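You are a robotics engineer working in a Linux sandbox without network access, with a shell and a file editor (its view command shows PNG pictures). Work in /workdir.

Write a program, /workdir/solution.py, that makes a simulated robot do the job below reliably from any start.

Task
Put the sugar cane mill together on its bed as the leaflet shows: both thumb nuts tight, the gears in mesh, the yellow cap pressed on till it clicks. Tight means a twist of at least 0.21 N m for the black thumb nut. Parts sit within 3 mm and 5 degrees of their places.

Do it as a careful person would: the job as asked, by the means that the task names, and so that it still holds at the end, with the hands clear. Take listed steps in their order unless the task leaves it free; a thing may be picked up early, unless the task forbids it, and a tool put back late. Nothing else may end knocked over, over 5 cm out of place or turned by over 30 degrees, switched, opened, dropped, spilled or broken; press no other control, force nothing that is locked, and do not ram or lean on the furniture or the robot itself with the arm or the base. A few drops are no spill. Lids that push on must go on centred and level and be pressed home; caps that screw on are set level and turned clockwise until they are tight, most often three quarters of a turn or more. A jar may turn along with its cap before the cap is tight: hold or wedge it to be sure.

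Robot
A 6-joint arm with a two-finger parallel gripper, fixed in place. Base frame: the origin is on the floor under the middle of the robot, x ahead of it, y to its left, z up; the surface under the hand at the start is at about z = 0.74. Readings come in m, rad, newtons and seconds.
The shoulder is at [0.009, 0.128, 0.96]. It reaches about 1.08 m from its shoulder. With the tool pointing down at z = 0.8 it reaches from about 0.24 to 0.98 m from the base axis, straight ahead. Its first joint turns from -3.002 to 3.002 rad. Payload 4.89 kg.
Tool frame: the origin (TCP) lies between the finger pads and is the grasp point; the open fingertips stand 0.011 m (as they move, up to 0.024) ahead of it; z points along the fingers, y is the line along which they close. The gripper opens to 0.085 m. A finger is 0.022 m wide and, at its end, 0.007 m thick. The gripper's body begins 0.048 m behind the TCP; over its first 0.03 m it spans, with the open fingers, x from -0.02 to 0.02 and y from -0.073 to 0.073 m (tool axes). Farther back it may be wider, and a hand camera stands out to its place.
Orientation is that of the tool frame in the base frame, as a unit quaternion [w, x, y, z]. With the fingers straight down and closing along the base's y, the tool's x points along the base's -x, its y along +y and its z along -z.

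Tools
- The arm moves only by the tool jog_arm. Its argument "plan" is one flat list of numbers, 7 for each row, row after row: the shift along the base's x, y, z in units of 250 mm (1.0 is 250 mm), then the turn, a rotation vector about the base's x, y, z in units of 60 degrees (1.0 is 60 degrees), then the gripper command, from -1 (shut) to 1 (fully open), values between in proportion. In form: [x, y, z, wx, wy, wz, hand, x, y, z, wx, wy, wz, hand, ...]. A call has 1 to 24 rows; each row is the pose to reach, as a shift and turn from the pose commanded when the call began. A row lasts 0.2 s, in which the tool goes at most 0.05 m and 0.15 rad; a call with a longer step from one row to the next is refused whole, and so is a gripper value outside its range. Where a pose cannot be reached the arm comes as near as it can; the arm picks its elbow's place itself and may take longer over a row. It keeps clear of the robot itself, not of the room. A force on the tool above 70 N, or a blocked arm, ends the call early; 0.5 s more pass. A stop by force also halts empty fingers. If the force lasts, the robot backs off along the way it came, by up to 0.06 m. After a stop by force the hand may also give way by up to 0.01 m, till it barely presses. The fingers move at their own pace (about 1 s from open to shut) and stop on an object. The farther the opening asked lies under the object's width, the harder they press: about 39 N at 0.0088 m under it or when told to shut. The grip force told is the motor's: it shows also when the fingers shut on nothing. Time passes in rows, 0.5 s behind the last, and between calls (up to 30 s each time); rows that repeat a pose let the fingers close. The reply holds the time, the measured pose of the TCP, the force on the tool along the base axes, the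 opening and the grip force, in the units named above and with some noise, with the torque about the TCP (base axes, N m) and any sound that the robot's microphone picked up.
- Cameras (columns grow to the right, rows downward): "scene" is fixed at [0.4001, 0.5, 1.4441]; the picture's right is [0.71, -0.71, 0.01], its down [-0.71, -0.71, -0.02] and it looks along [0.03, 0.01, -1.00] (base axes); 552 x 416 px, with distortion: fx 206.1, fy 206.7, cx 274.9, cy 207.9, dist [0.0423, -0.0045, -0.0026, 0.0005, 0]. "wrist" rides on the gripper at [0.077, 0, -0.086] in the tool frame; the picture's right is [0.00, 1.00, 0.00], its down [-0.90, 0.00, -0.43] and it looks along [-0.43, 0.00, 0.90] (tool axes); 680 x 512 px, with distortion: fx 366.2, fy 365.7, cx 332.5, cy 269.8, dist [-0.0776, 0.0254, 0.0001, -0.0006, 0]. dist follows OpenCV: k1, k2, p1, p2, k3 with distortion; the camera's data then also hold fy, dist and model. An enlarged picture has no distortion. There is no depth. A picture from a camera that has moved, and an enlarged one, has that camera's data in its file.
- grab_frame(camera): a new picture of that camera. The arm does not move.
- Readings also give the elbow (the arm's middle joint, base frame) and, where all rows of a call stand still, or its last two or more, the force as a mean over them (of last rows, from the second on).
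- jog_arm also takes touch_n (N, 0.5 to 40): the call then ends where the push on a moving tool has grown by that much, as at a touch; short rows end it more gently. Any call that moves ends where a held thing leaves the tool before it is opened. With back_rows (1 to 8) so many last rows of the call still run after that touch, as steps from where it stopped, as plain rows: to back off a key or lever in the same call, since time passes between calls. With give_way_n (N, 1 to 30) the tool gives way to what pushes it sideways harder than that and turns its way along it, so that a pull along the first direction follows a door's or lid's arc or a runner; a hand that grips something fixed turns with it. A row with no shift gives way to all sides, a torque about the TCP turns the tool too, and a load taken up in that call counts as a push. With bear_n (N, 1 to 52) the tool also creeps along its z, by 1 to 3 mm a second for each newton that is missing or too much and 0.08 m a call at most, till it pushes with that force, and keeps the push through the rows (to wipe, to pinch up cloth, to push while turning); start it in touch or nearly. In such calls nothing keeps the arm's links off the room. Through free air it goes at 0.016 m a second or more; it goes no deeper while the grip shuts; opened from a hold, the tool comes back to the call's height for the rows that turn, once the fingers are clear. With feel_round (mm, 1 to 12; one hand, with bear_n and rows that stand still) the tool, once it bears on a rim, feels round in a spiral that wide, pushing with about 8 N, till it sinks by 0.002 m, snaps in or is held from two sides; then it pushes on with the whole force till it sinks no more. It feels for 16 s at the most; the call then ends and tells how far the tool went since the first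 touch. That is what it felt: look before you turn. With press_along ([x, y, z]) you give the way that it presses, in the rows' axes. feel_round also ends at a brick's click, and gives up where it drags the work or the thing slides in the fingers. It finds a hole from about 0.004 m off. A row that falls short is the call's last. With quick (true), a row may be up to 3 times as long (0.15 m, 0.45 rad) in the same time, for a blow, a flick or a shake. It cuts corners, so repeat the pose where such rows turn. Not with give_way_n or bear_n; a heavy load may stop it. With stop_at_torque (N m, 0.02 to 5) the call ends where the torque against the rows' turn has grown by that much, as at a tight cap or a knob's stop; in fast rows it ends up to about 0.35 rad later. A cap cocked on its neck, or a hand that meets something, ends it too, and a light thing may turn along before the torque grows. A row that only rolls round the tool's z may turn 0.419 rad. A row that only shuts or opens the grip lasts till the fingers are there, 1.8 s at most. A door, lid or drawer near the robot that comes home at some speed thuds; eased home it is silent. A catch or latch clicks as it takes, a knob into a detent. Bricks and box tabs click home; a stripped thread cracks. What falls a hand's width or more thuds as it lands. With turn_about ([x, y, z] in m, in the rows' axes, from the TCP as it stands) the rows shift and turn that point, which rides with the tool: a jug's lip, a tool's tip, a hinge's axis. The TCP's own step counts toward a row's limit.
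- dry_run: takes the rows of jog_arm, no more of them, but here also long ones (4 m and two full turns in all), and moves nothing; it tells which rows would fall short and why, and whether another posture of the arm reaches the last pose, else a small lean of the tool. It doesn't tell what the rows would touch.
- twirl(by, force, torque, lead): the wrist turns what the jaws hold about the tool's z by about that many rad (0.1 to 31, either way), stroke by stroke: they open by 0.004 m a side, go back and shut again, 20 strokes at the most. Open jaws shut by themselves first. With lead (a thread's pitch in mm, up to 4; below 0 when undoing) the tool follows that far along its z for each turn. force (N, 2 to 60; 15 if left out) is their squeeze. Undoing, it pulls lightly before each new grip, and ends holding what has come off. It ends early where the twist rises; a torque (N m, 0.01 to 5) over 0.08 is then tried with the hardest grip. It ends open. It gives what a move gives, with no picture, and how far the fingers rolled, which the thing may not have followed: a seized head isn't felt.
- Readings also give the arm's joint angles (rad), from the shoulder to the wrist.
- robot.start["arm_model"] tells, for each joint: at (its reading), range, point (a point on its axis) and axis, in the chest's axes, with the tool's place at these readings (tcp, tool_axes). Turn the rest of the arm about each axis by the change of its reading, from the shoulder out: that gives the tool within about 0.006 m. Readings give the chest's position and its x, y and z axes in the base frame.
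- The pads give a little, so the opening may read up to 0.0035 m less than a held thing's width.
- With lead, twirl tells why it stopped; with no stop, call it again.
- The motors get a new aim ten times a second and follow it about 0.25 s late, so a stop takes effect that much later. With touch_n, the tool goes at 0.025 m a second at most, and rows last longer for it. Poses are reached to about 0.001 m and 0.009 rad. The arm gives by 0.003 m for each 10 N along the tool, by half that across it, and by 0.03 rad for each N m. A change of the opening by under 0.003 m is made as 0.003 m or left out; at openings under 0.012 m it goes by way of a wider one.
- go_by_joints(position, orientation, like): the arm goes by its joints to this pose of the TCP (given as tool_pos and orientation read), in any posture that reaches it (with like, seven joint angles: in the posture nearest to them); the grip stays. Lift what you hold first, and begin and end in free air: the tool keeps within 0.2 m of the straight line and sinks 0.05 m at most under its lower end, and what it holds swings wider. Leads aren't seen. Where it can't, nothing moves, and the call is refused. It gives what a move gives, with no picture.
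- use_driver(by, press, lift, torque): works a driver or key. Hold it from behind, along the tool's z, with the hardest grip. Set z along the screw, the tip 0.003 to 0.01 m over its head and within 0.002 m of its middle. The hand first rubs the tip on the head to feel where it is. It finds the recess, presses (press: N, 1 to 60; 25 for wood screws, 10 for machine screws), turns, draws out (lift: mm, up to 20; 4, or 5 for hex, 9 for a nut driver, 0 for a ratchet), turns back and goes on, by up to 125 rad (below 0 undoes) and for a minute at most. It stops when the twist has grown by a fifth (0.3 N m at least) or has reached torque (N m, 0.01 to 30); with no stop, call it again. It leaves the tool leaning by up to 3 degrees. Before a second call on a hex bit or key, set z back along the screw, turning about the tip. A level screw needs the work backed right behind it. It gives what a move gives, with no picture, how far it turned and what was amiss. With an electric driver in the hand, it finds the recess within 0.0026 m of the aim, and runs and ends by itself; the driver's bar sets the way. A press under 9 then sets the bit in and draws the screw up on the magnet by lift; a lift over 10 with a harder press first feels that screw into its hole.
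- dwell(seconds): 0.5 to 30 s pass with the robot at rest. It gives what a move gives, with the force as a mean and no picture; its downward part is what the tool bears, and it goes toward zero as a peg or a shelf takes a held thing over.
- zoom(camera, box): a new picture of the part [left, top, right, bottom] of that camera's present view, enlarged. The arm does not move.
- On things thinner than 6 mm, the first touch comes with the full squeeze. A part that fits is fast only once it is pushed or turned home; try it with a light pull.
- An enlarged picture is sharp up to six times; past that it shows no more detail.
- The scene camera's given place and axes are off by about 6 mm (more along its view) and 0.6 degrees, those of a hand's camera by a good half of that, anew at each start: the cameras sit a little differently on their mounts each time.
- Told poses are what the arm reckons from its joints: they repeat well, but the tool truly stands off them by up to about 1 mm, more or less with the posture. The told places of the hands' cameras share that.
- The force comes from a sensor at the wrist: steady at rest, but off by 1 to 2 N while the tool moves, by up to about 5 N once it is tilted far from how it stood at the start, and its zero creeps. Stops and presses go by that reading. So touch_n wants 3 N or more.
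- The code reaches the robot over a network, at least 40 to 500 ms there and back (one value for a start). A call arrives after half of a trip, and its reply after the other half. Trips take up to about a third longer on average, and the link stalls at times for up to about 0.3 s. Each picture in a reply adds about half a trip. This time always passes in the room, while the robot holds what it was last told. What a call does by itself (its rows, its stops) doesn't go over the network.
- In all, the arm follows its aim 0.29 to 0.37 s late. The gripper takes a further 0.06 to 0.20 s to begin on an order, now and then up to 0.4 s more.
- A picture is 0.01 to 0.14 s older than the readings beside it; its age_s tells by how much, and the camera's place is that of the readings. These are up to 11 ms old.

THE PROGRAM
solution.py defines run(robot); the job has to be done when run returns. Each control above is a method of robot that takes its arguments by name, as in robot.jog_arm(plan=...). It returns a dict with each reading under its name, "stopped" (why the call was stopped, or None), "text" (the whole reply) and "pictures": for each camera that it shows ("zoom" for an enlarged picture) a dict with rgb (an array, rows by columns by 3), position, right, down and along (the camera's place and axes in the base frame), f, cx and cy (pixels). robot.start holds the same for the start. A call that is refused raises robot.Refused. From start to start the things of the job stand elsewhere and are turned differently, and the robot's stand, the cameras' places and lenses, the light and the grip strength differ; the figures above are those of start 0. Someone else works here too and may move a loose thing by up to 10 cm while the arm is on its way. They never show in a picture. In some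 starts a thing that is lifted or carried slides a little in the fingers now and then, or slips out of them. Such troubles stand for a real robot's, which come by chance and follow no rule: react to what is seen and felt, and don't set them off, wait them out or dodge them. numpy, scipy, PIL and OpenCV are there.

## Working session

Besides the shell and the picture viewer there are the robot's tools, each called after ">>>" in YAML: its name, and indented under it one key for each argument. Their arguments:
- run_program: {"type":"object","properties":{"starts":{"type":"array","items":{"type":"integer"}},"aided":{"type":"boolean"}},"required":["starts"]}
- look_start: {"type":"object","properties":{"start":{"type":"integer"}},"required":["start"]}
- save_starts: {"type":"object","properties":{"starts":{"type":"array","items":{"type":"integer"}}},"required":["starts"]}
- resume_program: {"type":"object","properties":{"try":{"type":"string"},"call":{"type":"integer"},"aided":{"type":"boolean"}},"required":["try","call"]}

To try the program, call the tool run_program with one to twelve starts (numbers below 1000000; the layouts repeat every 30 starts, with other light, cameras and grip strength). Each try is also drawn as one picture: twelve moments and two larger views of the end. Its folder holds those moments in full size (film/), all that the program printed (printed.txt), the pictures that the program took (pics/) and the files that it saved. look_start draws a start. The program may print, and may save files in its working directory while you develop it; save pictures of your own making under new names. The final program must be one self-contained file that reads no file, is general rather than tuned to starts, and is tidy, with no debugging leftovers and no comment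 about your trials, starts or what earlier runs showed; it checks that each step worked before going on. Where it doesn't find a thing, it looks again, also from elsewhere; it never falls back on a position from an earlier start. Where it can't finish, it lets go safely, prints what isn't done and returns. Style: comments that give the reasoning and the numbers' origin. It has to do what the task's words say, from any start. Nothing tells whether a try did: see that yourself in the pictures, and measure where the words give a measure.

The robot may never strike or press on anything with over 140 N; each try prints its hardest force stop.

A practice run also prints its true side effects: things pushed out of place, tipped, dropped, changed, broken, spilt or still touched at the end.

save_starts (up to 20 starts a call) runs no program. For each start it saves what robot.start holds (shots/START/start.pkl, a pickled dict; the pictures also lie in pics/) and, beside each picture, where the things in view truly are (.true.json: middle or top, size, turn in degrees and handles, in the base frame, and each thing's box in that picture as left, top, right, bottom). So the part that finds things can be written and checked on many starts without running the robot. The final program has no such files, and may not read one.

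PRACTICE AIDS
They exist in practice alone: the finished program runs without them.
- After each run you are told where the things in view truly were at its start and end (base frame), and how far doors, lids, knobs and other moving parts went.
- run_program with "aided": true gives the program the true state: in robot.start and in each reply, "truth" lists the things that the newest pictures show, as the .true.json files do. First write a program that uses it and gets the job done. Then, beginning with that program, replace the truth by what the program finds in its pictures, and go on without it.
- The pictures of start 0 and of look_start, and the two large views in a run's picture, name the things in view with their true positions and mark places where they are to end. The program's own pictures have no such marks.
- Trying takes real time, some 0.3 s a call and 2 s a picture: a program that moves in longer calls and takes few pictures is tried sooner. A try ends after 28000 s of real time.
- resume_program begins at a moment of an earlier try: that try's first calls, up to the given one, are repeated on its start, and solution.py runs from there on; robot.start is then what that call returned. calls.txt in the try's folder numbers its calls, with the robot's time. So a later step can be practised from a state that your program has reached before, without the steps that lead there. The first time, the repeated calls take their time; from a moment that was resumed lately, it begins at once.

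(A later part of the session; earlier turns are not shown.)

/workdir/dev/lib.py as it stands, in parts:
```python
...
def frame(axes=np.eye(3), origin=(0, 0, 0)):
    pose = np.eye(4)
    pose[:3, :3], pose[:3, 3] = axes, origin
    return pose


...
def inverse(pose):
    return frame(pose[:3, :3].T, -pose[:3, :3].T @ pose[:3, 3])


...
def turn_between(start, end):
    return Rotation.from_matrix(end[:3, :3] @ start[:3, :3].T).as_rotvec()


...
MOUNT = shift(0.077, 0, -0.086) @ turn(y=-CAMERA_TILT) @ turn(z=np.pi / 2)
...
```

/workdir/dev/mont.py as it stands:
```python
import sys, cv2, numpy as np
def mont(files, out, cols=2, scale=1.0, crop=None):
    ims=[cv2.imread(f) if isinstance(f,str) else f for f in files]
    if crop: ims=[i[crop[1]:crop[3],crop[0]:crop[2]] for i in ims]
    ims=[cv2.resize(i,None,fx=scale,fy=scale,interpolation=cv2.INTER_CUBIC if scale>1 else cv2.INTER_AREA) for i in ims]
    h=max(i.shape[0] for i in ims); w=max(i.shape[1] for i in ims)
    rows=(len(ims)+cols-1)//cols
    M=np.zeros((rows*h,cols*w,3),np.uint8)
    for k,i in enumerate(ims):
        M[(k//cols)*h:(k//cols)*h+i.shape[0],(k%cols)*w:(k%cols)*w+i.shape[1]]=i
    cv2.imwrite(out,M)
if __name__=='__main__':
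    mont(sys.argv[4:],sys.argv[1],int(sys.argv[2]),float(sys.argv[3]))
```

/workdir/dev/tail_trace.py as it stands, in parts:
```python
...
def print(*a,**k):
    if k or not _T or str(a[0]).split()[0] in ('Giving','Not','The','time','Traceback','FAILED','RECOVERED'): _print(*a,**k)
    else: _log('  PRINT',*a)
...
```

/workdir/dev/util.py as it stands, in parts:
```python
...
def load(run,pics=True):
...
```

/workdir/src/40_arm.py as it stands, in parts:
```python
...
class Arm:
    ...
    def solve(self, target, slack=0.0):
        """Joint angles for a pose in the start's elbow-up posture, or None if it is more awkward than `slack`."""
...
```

```bash
cd /workdir/dev; cat util.py | head -40; cat > t_bias.py <<'E'
from util import *
for run in sys.argv[1:]:
    L=load('/workdir/runs/'+run,False); R=[]
    for i in range(2,len(L)-1):
        if L[i][0]=='zoom' and L[i-1][0]=='jog_arm':
            p=L[i][2]['pictures']['zoom']; axes=np.array([p['right'],p['down'],p['along']]).T
            T=frame(Rotation.from_matrix(axes).as_matrix(),p['position'])@inverse(MOUNT)
            d=L[i-1][2]; w,x,y,z=d['orientation']; P=frame(Rotation.from_quat([x,y,z,w]).as_matrix(),d['tool_pos'])
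            pl=np.reshape(L[i-1][1]['plan'],(-1,7))[:,:3]*250; last=pl[-1]-pl[max(-4,-len(pl))]
            R.append(np.r_[i,(T[:3,3]-P[:3,3])*1e3,turn_between(P,T)*1e3,last,len(pl)])
    R=np.array(R); still=np.abs(R[:,7:10]).max(1)<.01
    print(run,'still',still.sum(),R[still,1:7].mean(0).round(2),R[still,1:7].std(0).round(2),'moved',(~still).sum(),R[~still,1:7].mean(0).round(2),R[~still,1:7].std(0).round(2),'corr',[round(np.corrcoef(R[~still,1+k],R[~still,7+k])[0,1],2) for k in range(3)])
    if len(sys.argv)==2: print(R[-60:-20].round(1))
E
python3 t_bias.py 021_start43; python3 t_bias.py 021_start33 021_start45 021_start48 020_start5 020_start9 020_start14 020_start46; grep -h "set_up ->" ../runs/0*/trace.txt | cut -c1-140
```

```text
import sys,pickle,glob; sys.path.insert(0,'/workdir/dev')
from lib import *
from mont import mont
np.set_printoptions(precision=2,suppress=True,linewidth=200)
def load(run,pics=True):
    if not str(run).startswith('/'): run=glob.glob(f'/workdir/runs/{int(run):03d}_*')[0]
    out=[]; f=open(run+'/rec.pkl','rb')
    while True:
        try: n,kw,d=pickle.load(f)
        except EOFError: return out
        if pics and d.get('pictures'):
            for v in d['pictures'].values(): v['rgb']=cv2.imdecode(v['rgb'],1)
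        out.append((n,kw,d))
def overlay(view,items,k=1.5,gamma=0.8):
    im=cv2.resize((255*(view.rgb[...,::-1]/255.)**gamma).astype(np.uint8),None,fx=k,fy=k,interpolation=cv2.INTER_CUBIC)
    for it in items:
        E,pose=it[:2]; col=it[2] if len(it)>2 else (255,0,255)
        if isinstance(E,Shape): E=view.edges(E,pose)
        for u in view.pixels(carry(pose,E[:,:3])): cv2.circle(im,tuple(np.round(((u+.5)*k-.5)*16).astype(int).tolist()),14,col,-1,cv2.LINE_AA,4)
    return im
def views_of(run,mount=np.eye(4)):
    V=[];w=0.085
    for n,kw,d in load(run):
        w=d.get('gripper_width',w)
        if n=='zoom': v=View(d['pictures']['zoom'],mount,w); v.w=w; v.truth=d.get('truth'); V.append(v)
    return V
def survey_of(s):
    import os
    if os.path.exists(f'/workdir/runs/012_start{s}'):
        M,B,n=pickle.load(open(f'/workdir/runs/012_start{s}/cal.pkl','rb')); V=views_of(f'/workdir/runs/012_start{s}',M)
        return V[-n:],B,V
    M,B=pickle.load(open('/workdir/dev/cal7c.pkl','rb'))[s]
    V=views_of(f'/workdir/runs/007_start{s}',M)
    return V[-15:-7],B,V
def cases(run,what):
    C=[c for c in pickle.load(open(f'/workdir/runs/{run}/cases.pkl','rb')) if c['what']==what]
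    for c in C:
        c['view']=View({**c['meta'],'rgb':cv2.imread(c['pic'])[...,::-1].copy()},c['M'],c['opening']); c['kind']=KINDS[c['kind']]
        c['things']=[Thing(BED,p) if k=='bed' else Thing(LEAFLET,p) if k=='leaflet' else KINDS[k].at(p) for k,p in c['things']]
    return C
021_start43 still 28 [-0.56  0.59 -2.19  0.31  0.89  1.71] [0.43 0.71 0.17 0.95 0.88 0.77] moved 78 [-0.42  0.6  -2.13  0.05  0.75  1.52] [0.56 0.73 0.29 0.78 0.82 0.79] corr [np.float64(0.04), np.float64(0.22), np.float64(-0.11)]
[[144.   -0.6   0.8  -2.2   0.    1.8   2.6   1.4   6.5 -38.8   6. ]
 [149.   -0.9   0.9  -2.   -0.7  -0.6   0.8   6.3  -2.3 -12.   21. ]
 [156.   -0.8   0.8  -2.4  -0.6   0.1   1.    0.    0.    0.    2. ]
 [158.   -0.4   1.2  -1.8  -0.4   0.7   1.9 -10.7  22.6   5.6  14. ]
 [163.    0.4   0.8  -1.8  -0.5   0.2   2.1   0.6   4.1 -30.7   7. ]
 [168.   -0.6   1.4  -1.8   0.7   1.5   1.5 -23.4 -14.2  -4.5  18. ]
 [176.   -0.5   1.   -2.2   0.3   0.7   2.4   0.    0.    0.    2. ]
 [181.   -1.3   0.6  -2.2   0.7   1.1   0.    0.3   1.8 -25.6  10. ]
 [187.    0.1   0.5  -2.2   0.6   1.2   2.1   0.    0.    0.    1. ]
 [194.    0.    1.1  -2.4   1.2   1.5   2.    0.    0.    0.    2. ]
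 [196.   -0.5   1.   -2.1   0.    0.9   1.5  21.6  49.4  -6.4   4. ]
 [201.   -0.    0.7  -2.1   2.3   0.1   1.8   6.4   9.8 -37.3   5. ]
 [206.    0.1  -0.7  -2.4  -0.2   0.9   0.7   0.    0.  -44.4  22. ]
 [221.   -0.1  -0.9  -2.6  -0.7   0.9   1.1   0.    0.  -48.    7. ]
 [229.    0.1  -0.5  -2.2   0.9   1.4   1.8   0.    0.    0.    2. ]
 [231.   -0.9   1.   -2.3  -0.2   0.6   1.1  -8.1   0.8   0.5  24. ]
 [236.   -1.4   0.5  -2.4   1.1   1.5   0.9   0.2   4.6 -29.3   7. ]
 [242.    0.3  -0.9  -2.2  -0.7   1.1   1.2   0.    0.  -48.   15. ]
 [249.    0.2  -0.8  -2.7   0.6   1.3   0.7   0.    0.    0.    2. ]
 [251.   -0.6   1.   -2.1   1.2   0.9   0.9  -9.1  -1.    0.1  21. ]
 [255.   -0.5   1.2  -2.3  -0.2   1.1   2.    1.7   6.5 -34.8   6. ]
 [260.   -0.7   1.   -2.3  -0.8   1.9   3.    6.8   0.5  -6.8  16. ]
 [269.   -0.5   0.9  -2.3  -1.2  -0.3   3.1   0.    0.    0.    2. ]
 [271.    0.    1.4  -2.   -0.4   0.8   2.5  -8.6  33.3   1.4   8. ]
 [275.   -0.5   1.9  -1.3   0.9   0.2   0.7   5.6  13.1 -38.9   5. ]
 [280.   -0.4   1.8  -1.2  -1.3   0.9   1.6  -4.4  -4.7 -12.5  15. ]
 [288.   -0.7   1.2  -2.1  -0.1   2.1   1.3   0.    0.    0.    2. ]
 [292.   -0.3   1.   -2.3   1.5   1.9   2.    1.3   6.8 -34.7   6. ]
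 [298.   -0.9   0.9  -1.9   1.5   1.8   2.9   0.    0.    0.    2. ]
 [308.   -0.7   1.1  -2.2  -0.1  -0.9   3.4   0.    0.    0.    2. ]
 [310.   -0.    0.7  -2.1   1.    1.9   1.2  14.7 -20.3  -0.2  11. ]
 [314.    0.1  -0.7  -2.2  -0.2   0.2   3.    0.5   0.3 -13.6  16. ]
 [320.   -1.8   0.6  -2.5  -0.8   1.8   1.7  -8.1  -8.1  -7.9  23. ]
 [328.   -1.9   0.6  -2.3  -1.3   0.2   1.4   0.    0.    0.    2. ]
 [330.    0.1   0.4  -2.1  -0.4  -0.7   1.4   8.5  -6.3  -0.3  21. ]
 [334.    0.1   0.5  -1.9   1.1   1.4   1.3   5.8   3.5 -39.1   6. ]
 [340.   -0.2   0.8  -2.3  -0.3   0.5   1.   -5.8  -5.8  -5.6   5. ]
 [349.   -0.   -0.5  -2.    0.2   0.1   1.7   0.    0.    0.    2. ]
 [351.    0.1   0.3  -2.3  -0.1   0.9   1.4   6.7 -13.2  -1.   22. ]
 [355.    0.3   0.3  -2.4   0.3   1.    2.1   6.1   2.5 -39.2   6. ]]
021_start33 still 10 [-0.82 -0.57 -0.38 -0.2   1.72 -0.53] [0.18 0.17 0.21 0.53 0.69 0.86] moved 238 [-0.69 -0.52 -0.36 -0.46  1.87 -0.63] [0.19 0.21 0.17 0.88 0.82 0.88] corr [np.float64(-0.18), np.float64(-0.4), np.float64(-0.17)]
021_start45 still 28 [-0.57  0.24 -0.12 -0.49 -0.03 -0.06] [0.18 0.16 0.14 1.   0.93 0.72] moved 360 [-0.53  0.3  -0.2  -0.72  0.02 -0.05] [0.2  0.18 0.17 0.81 0.83 0.83] corr [np.float64(-0.22), np.float64(-0.18), np.float64(-0.12)]
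021_start48 still 26 [-0.59  0.13 -0.18  0.13 -0.19 -1.5 ] [0.19 0.24 0.14 0.83 0.69 0.84] moved 101 [-0.57  0.15 -0.17 -0.09 -0.06 -1.56] [0.21 0.21 0.17 0.87 0.78 0.85] corr [np.float64(-0.12), np.float64(-0.05), np.float64(0.03)]
020_start5 still 28 [-0.05 -0.75 -0.25  1.57 -0.21 -0.5 ] [0.2  0.17 0.15 0.71 1.   0.75] moved 122 [-0.   -0.72 -0.26  1.54 -0.16 -0.46] [0.19 0.19 0.17 0.76 0.77 0.84] corr [np.float64(-0.06), np.float64(-0.03), np.float64(-0.04)]
020_start9 still 29 [ 0.64  0.8  -0.23  1.8   1.3  -0.7 ] [0.21 0.18 0.17 0.77 0.83 0.71] moved 120 [ 0.68  0.78 -0.24  1.74  1.   -0.53] [0.19 0.18 0.21 0.77 0.82 0.86] corr [np.float64(-0.03), np.float64(0.08), np.float64(-0.3)]
020_start14 still 36 [-0.68  0.22 -0.26 -0.58 -0.53 -0.45] [0.18 0.21 0.15 0.95 0.85 0.76] moved 155 [-0.71  0.21 -0.25 -0.5  -0.49 -0.43] [0.2  0.21 0.18 0.81 0.79 0.82] corr [np.float64(-0.1), np.float64(-0.11), np.float64(-0.05)]
020_start46 still 35 [-0.52  0.58 -0.27 -0.64  1.77  0.54] [0.18 0.19 0.16 0.74 0.72 0.66] moved 118 [-0.58  0.59 -0.3  -0.63  1.54  0.17] [0.19 0.17 0.17 0.83 0.83 0.76] corr [np.float64(-0.12), np.float64(0.02), np.float64(-0.04)]
[  38    111]    set_up -> (array([ 2.56,  0.04, -3.45,  0.  ,  0.31,  0.14]), array([613.75, 545.26, 773.44,   0.  ,   0.  , -45.02]))
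[  40    105]    set_up -> (array([-0.89, -0.59, -3.32, -0.1 , -0.16, -0.05]), array([545.94, 544.59, 775.66,   0.  ,   0.  , -45.28]))
[  44    114]    set_up -> (array([ 1.45, -2.38, -2.59,  0.12,  0.15, -0.08]), array([ 472.69, -616.47,  774.29,   -0.  ,   -0.  , -135.06])
[  44    119]    set_up -> (array([ 0.34,  2.01, -4.05,  0.51, -0.04, -0.18]), array([474.32, 685.42, 774.82,   0.  ,   0.  , -44.97]))
[  38    111]    set_up -> (array([ 2.48,  0.03, -3.46, -0.  ,  0.33,  0.09]), array([613.77, 545.24, 773.47,   0.  ,   0.  , -44.98]))
[  38    103]    set_up -> (array([-0.81, -0.56, -3.31, -0.08, -0.19, -0.03]), array([545.91, 544.56, 775.57,   0.  ,   0.  , -45.32]))
[  36     97]    set_up -> (array([-0.28, -1.33, -5.22,  0.06, -0.34,  0.08]), array([436.94, 579.29, 773.2 ,   0.  ,   0.  , -44.93]))
[  44    119]    set_up -> (array([ 0.35,  2.  , -4.02,  0.51, -0.04, -0.19]), array([474.36, 685.43, 774.81,   0.  ,   0.  , -44.97]))
[  40    106]    set_up -> (array([ 0.13,  0.21, -3.38,  0.12, -0.18,  0.05]), array([438.16, 651.66, 774.21,   0.  ,   0.  , -45.29]))
[  38    112]    set_up -> (array([ 1.08, -1.23, -3.14, -0.23,  0.23, -0.21]), array([ 614.65, -262.06,  774.58,   -0.  ,   -0.  , -135.02])
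[  42    106]    set_up -> (array([-0.07,  0.92, -3.39,  0.3 , -0.3 ,  0.45]), array([544.13, 403.49, 773.66,   0.  ,   0.  , -44.99]))
[  40     98]    set_up -> (array([-6.8 ,  1.84, -3.11, -0.01, -0.3 , -0.12]), array([544.21, 615.71, 774.21,   0.  ,   0.  , -45.01]))
[  44    139]    set_up -> (array([-0.36, -0.21,  3.14,  0.48,  0.1 ,  0.08]), array([439.37, 579.84, 774.01,   0.  ,   0.  , -45.04]))
[  45    124]    set_up -> (array([ 1.83, -0.25, -2.85,  0.09, -0.17, -0.23]), array([819.77, -49.26, 774.37,  -0.  ,  -0.  , -90.02]))
[  42    105]    set_up -> (array([ 3.37, -0.6 , -0.12,  0.35,  0.11,  0.01]), array([472.95, 544.16, 774.43,   0.  ,   0.  , -44.92]))
[  63    208]    set_up -> (array([-1.46,  1.46, -1.33, -0.15,  0.11, -0.09]), array([578.6 , 580.53, 773.25,   0.  ,   0.  , -44.88]))
[  64    170]    set_up -> (array([ 1.03,  2.48, -8.26, -0.37, -0.08,  0.32]), array([499.49, 569.2 , 774.25,   0.  ,   0.  ,  -0.06]))
[  34     68]    set_up -> (array([-3.5 , -0.16,  2.38,  0.08,  0.11,  0.1 ]), array([544.  , 615.05, 773.08,   0.  ,   0.  , -44.97]))
[  48    157]    set_up -> (array([ 2.38,  2.68, -4.61,  0.39, -0.04, -0.4 ]), array([544.43, 544.71, 775.05,   0.  ,   0.  , -44.95]))
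[  36     84]    set_up -> (array([-3.08, -4.48,  0.18,  0.01, -0.25,  0.06]), array([ 670.95, -299.81,  774.37,   -0.  ,   -0.  ,  -90.01])
[  40    122]    set_up -> (array([ 1.13, -4.59, -7.99, -0.04,  0.46, -0.06]), array([543.84, 545.45, 776.04,   0.  ,   0.  , -45.05]))
[  50    165]    set_up -> (array([ 1.11,  0.69, -5.67,  0.11, -0.28,  0.06]), array([ 472.94, -614.61,  773.96,   -0.  ,   -0.  , -135.07])
[  50    164]    set_up -> (array([-2.67,  0.51,  3.46, -0.46, -0.05,  0.19]), array([819.32, -50.57, 773.52,   0.  ,   0.  , -90.  ]))
[  40    113]    set_up -> (array([-1.84,  1.13, -3.57,  0.06,  0.03, -0.44]), array([579.66, 581.24, 773.86,   0.  ,   0.  , -44.93]))
[  38     98]    set_up -> (array([-3.9 , -0.9 ,  2.17,  0.03, -0.33, -0.07]), array([543.49, 401.72, 773.13,   0.  ,   0.  , -44.93]))
[  64    155]    set_up -> (array([ 2.6 ,  1.63, -9.38,  0.16, -0.18, -0.21]), array([438.14, 649.75, 771.98,   0.  ,   0.  , -44.98]))
[  38     95]    set_up -> (array([-0.38, -4.11,  0.78, -0.21,  0.27,  0.02]), array([473.61, 545.03, 774.33,   0.  ,   0.  , -45.11]))
[  36     92]    set_up -> (array([-0.39, -2.33, -6.22, -0.13,  0.16, -0.14]), array([437.91, 580.07, 774.58,   0.  ,   0.  , -45.09]))
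```

```bash
cd /workdir/dev; cat > t_bias2.py <<'E'
from util import *
def pair(d,p):
    axes=np.array([p['right'],p['down'],p['along']]).T
    T=frame(Rotation.from_matrix(axes).as_matrix(),p['position'])@inverse(MOUNT)
    w,x,y,z=d['orientation']; return frame(Rotation.from_quat([x,y,z,w]).as_matrix(),d['tool_pos']),T
if __name__=='__main__':
  for run in sorted(glob.glob('/workdir/runs/01[2-9]*/rec.pkl')+glob.glob('/workdir/runs/02*/rec.pkl')):
    L=load(run[:-8],False); A=[];y=[];r=[]
    for i in range(2,len(L)-1):
        if L[i][0]=='zoom' and L[i-1][0]=='jog_arm':
            P,T=pair(L[i-1][2],L[i][2]['pictures']['zoom']); A.append(np.c_[np.eye(3),P[:3,:3]]); y.append((T-P)[:3,3]*1e3); r.append(turn_between(P,T)*1e3)
    if len(A)<10: continue
    A=np.vstack(A); y=np.concatenate(y); r=np.concatenate(r); x=np.linalg.solve(A.T@A+1e-3*np.eye(6),A.T@y); xr=np.linalg.solve(A.T@A+1e-3*np.eye(6),A.T@r)
    print(run[14:-8],len(y)//3,'base',x[:3].round(2),'tool',x[3:].round(2),'res',(y-A@x).std().round(2),'rot base',xr[:3].round(1),'tool',xr[3:].round(1))
E
python3 t_bias2.py; python3 - <<'E'
from util import *
L=load('/workdir/runs/021_start43',False); s=L[0][2]
print({k:(v if k not in('pictures','arm_model','text') else '...') for k,v in s.items()}); print({k:v for k,v in s['pictures']['wrist'].items() if k!='rgb'}); print(s['text'][:1500]); print(s['arm_model']['tcp'],s['arm_model']['tool_axes'])
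print({k:v for k,v in L[3][2].items() if k!='pictures'}, [ (n,list(d)) for n,kw,d in L[1:5]])
E
```

```text
012_start1 14 base [-0.72  0.06 -0.96] tool [-0.18  0.06 -0.7 ] res 0.18 rot base [-1.6  0.1  1.1] tool [0.4 0.2 0.8]
012_start10 14 base [-0.    0.7   0.22] tool [-0.17  0.04  0.39] res 0.15 rot base [-0.8 -0.8 -0.2] tool [0.2 0.3 0.1]
012_start11 14 base [-0.45  0.14 -0.22] tool [-0.12  0.07 -0.07] res 0.17 rot base [ 0.3 -1.   0.9] tool [-0.1  0.4  0.1]
012_start13 14 base [-0.55  0.45 -0.23] tool [-0.18  0.18  0.07] res 0.16 rot base [ 0.3 -1.   5.8] tool [ 0.4 -0.1  3.7]
012_start14 15 base [-0.78  0.13 -0.47] tool [-0.17 -0.07 -0.19] res 0.16 rot base [-0.6 -0.9 -0.4] tool [0.  0.4 0.3]
012_start15 14 base [-0.89 -0.03 -0.63] tool [-0.13 -0.03 -0.38] res 0.16 rot base [-0.6 -0.1  0.1] tool [ 0.2 -0.1  0.5]
012_start17 14 base [-0.68 -0.13 -0.52] tool [-0.24  0.09 -0.3 ] res 0.19 rot base [ 0.8 -1.2  2.4] tool [-0.1 -0.1  0.9]
012_start3 13 base [-0.43  0.34 -0.2 ] tool [-0.19  0.16 -0.01] res 0.14 rot base [-1.  -1.6  0.9] tool [-0.2  0.7  0.2]
012_start5 13 base [-0.11 -0.68 -0.38] tool [-0.16 -0.12 -0.1 ] res 0.18 rot base [ 1.6 -0.2  0.5] tool [0.  0.2 0.7]
012_start6 14 base [ 0.06 -0.97 -0.11] tool [-0.19 -0.05  0.16] res 0.16 rot base [ 0.2  0.7 -2.3] tool [ 0.5  0.4 -1.3]
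012_start8 14 base [-0.86  0.28 -0.62] tool [-0.21 -0.01 -0.31] res 0.13 rot base [0.1 0.2 0.8] tool [0.  0.3 1.4]
012_start9 14 base [ 0.6   0.74 -0.63] tool [-0.2  -0.04 -0.39] res 0.15 rot base [ 1.9  0.6 -0.8] tool [-0.5  0.9 -0.3]
013_start0 50 base [-0.44  0.67 -0.19] tool [-0.17  0.15 -0.  ] res 0.15 rot base [1.  0.6 1.1] tool [ 0.   0.2 -0.2]
013_start10 48 base [ 0.03  0.67 -0.03] tool [-0.15  0.01  0.18] res 0.15 rot base [-0.9 -0.6  0.6] tool [0.  0.3 0.8]
013_start16 172 base [-0.64 -0.75 -0.41] tool [-0.17 -0.06 -0.13] res 0.17 rot base [-0.8  0.9 -0.4] tool [-0.   0.2  0.4]
013_start4 40 base [ 0.2  -0.63 -0.3 ] tool [-0.17 -0.14 -0.15] res 0.14 rot base [ 0.4 -1.1 -2.3] tool [-0.4  0.4 -1.3]
015_start0 108 base [-0.49  0.67 -0.19] tool [-0.18  0.11  0.01] res 0.18 rot base [1.  0.6 2.6] tool [0.  0.3 1.5]
015_start10 98 base [ 0.04  0.67 -0.46] tool [-0.16 -0.01 -0.24] res 0.16 rot base [-0.7 -0.8  0.6] tool [0.  0.4 0.9]
015_start17 102 base [-0.68 -0.1  -0.19] tool [-0.17  0.12 -0.05] res 0.18 rot base [ 0.9 -1.   0.7] tool [ 0.   0.1 -0.5]
015_start4 281 base [ 0.25 -0.66 -0.34] tool [-0.18 -0.06 -0.21] res 0.16 rot base [ 0.4 -0.7 -1. ] tool [0.2 0.3 0.2]
016_start13 57 base [-0.61  0.45 -0.48] tool [-0.18  0.12 -0.22] res 0.16 rot base [ 0.1 -1.   1.7] tool [ 0.2  0.3 -0.4]
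016_start2 101 base [-0.65 -0.46 -0.5 ] tool [-0.16 -0.02 -0.29] res 0.16 rot base [-0.5 -1.2  1.1] tool [-0.2  0.2  1.5]
016_start3 46 base [-0.51  0.39 -0.38] tool [-0.22  0.04 -0.14] res 0.15 rot base [-0.9 -1.   0.5] tool [-0.1  0.3 -0.1]
016_start8 73 base [-0.82  0.29 -0.41] tool [-0.16 -0.04 -0.15] res 0.14 rot base [ 0.4  0.  -0.4] tool [-0.   0.2  0. ]
018_start31 113 base [ 0.68 -0.11 -0.17] tool [-0.15  0.05 -0.04] res 0.17 rot base [ 1.1 -0.2  0.4] tool [-0.   0.2 -0. ]
018_start35 80 base [-0.83  0.17 -0.43] tool [-0.19 -0.04 -0.17] res 0.17 rot base [-0.9 -0.4 -0.7] tool [-0.2  0.1 -0.3]
018_start36 96 base [-0.68 -0.32 -0.3 ] tool [-0.17 -0.05 -0.09] res 0.17 rot base [-0.7 -0.9 -0.7] tool [-0.1  0.2 -0.5]
018_start39 264 base [-0.41  0.59 -0.42] tool [-0.14  0.01 -0.1 ] res 0.19 rot base [-1.6  0.3  0.9] tool [-0.2  0.2  0.5]
019_start37 199 base [-0.32 -0.6  -0.34] tool [-0.15 -0.02 -0.17] res 0.16 rot base [ 0.  -0.3 -0.2] tool [-0.   0.3 -0.1]
019_start38 189 base [ 0.35  0.76 -0.36] tool [-0.2   0.07  0.05] res 0.16 rot base [-0.1  2.2  1.9] tool [0.1 0.3 0.7]
019_start41 157 base [-0.42 -0.11 -0.26] tool [-0.17 -0.17 -0.22] res 0.16 rot base [ 1.5 -1.9 -1.6] tool [-0.1  0.4  0.5]
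019_start42 295 base [ 0.66 -0.1  -0.35] tool [-0.18  0.   -0.11] res 0.16 rot base [0.  0.8 0.1] tool [-0.1  0.3  0. ]
020_start14 191 base [-0.78  0.17 -0.41] tool [-0.2  -0.03 -0.17] res 0.16 rot base [-0.4 -0.5 -0.3] tool [0.1 0.2 0.1]
020_start46 153 base [-0.63  0.64 -0.3 ] tool [-0.16  0.02 -0.01] res 0.16 rot base [-0.7  1.5  0.4] tool [0.  0.3 0.1]
020_start5 150 base [-0.1  -0.69 -0.31] tool [-0.16 -0.04 -0.05] res 0.16 rot base [ 1.5 -0.3 -1.2] tool [-0.   0.2 -0.7]
020_start9 149 base [ 0.59  0.73 -0.4 ] tool [-0.19 -0.06 -0.17] res 0.17 rot base [ 1.9  1.  -1.2] tool [ 0.   0.2 -0.6]
021_start33 248 base [-0.81 -0.66 -0.67] tool [-0.16 -0.02 -0.33] res 0.18 rot base [-0.4  1.6 -0.3] tool [-0.2  0.2  0.3]
021_start43 106 base [-0.84 -0.18 -0.34] tool [-1.16  0.04  1.86] res 0.16 rot base [0.2 0.7 1. ] tool [-0.1  0.1 -0.5]
021_start45 388 base [-0.6   0.22 -0.22] tool [-0.17 -0.01 -0.03] res 0.16 rot base [-0.6 -0.1  0.9] tool [-0.1  0.3  1. ]
021_start48 127 base [-0.71  0.11 -0.02] tool [-0.18 -0.14  0.14] res 0.16 rot base [ 0.1 -0.1 -1.9] tool [ 0.2  0.2 -0.3]
{'stopped': None, 'text': '...', 'time': 0.0, 'tool_pos': [0.159, 0.548, 1.057], 'orientation': [0.0, 0.0, 1.0, 0.0], 'force': [0.0, 0.0, 0.0], 'moment': [0.0, 0.0, 0.0], 'gripper_width': 0.085, 'gripper_force': 0.0, 'joint angles': [1.148, 0.134, 0.0, 1.648, 1.782, 1.571, 1.148], 'elbow': [0.077, 0.0551, 1.3809], 'chest position': [-0.0001, 0.0002, 0.96], 'chest axes': [[1.0, 0.0, 0.0], [0.0, 1.0, 0.0], [0.0, 0.0, 1.0]], 'pictures': '...', 'arm_model': '...'}
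{'position': array([0.08, 0.55, 1.14]), 'right': array([-0.,  1.,  0.]), 'down': array([0.9 , 0.  , 0.43]), 'along': array([ 0.43,  0.  , -0.9 ]), 'f': 366.2, 'cx': 332.5, 'cy': 269.8, 'fy': 365.7, 'dist': array([-0.08,  0.03,  0.  , -0.  ,  0.  ]), 'model': 'radial', 'age_s': 0.037}
time: 0.0
tool_pos: [0.159, 0.548, 1.057]
orientation: [0.0, 0.0, 1.0, 0.0]
force: [0.0, 0.0, 0.0]
moment: [0.0, 0.0, 0.0]
gripper_width: 0.085
gripper_force: 0.0
joint angles: [1.148, 0.134, 0.0, 1.648, 1.782, 1.571, 1.148]
elbow: [0.077, 0.0551, 1.3809]
chest position: [-0.0001, 0.0002, 0.96]
chest axes: [[1.0, 0.0, 0.0], [0.0, 1.0, 0.0], [0.0, 0.0, 1.0]]
[0.159, 0.5479, 0.0968] [[-1.0, -0.0003, 0.0], [-0.0003, 1.0, -0.0003], [0.0, -0.0003, -1.0]]
{'stopped': None, 'text': '1.33 times; it has an f, cx and cy of its own', '1.33 times; it has an f, cx and cy of its own': ''} [('grab_frame', ['stopped', 'text', 'taken', 'pictures']), ('jog_arm', ['stopped', 'text', 'time', 'tool_pos', 'orientation', 'force', 'moment', 'gripper_width', 'gripper_force', 'joint angles', 'elbow', "joints allow a turn about the tool's z of", 'chest position', 'chest axes', 'pictures']), ('zoom', ['stopped', 'text', '1.33 times; it has an f, cx and cy of its own', 'pictures']), ('jog_arm', ['stopped', 'text', 'time', 'tool_pos', 'orientation', 'force', 'moment', 'gripper_width', 'gripper_force', 'joint angles', 'elbow', "joints allow a turn about the tool's z of", 'chest position', 'chest axes', 'pictures'])]
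```

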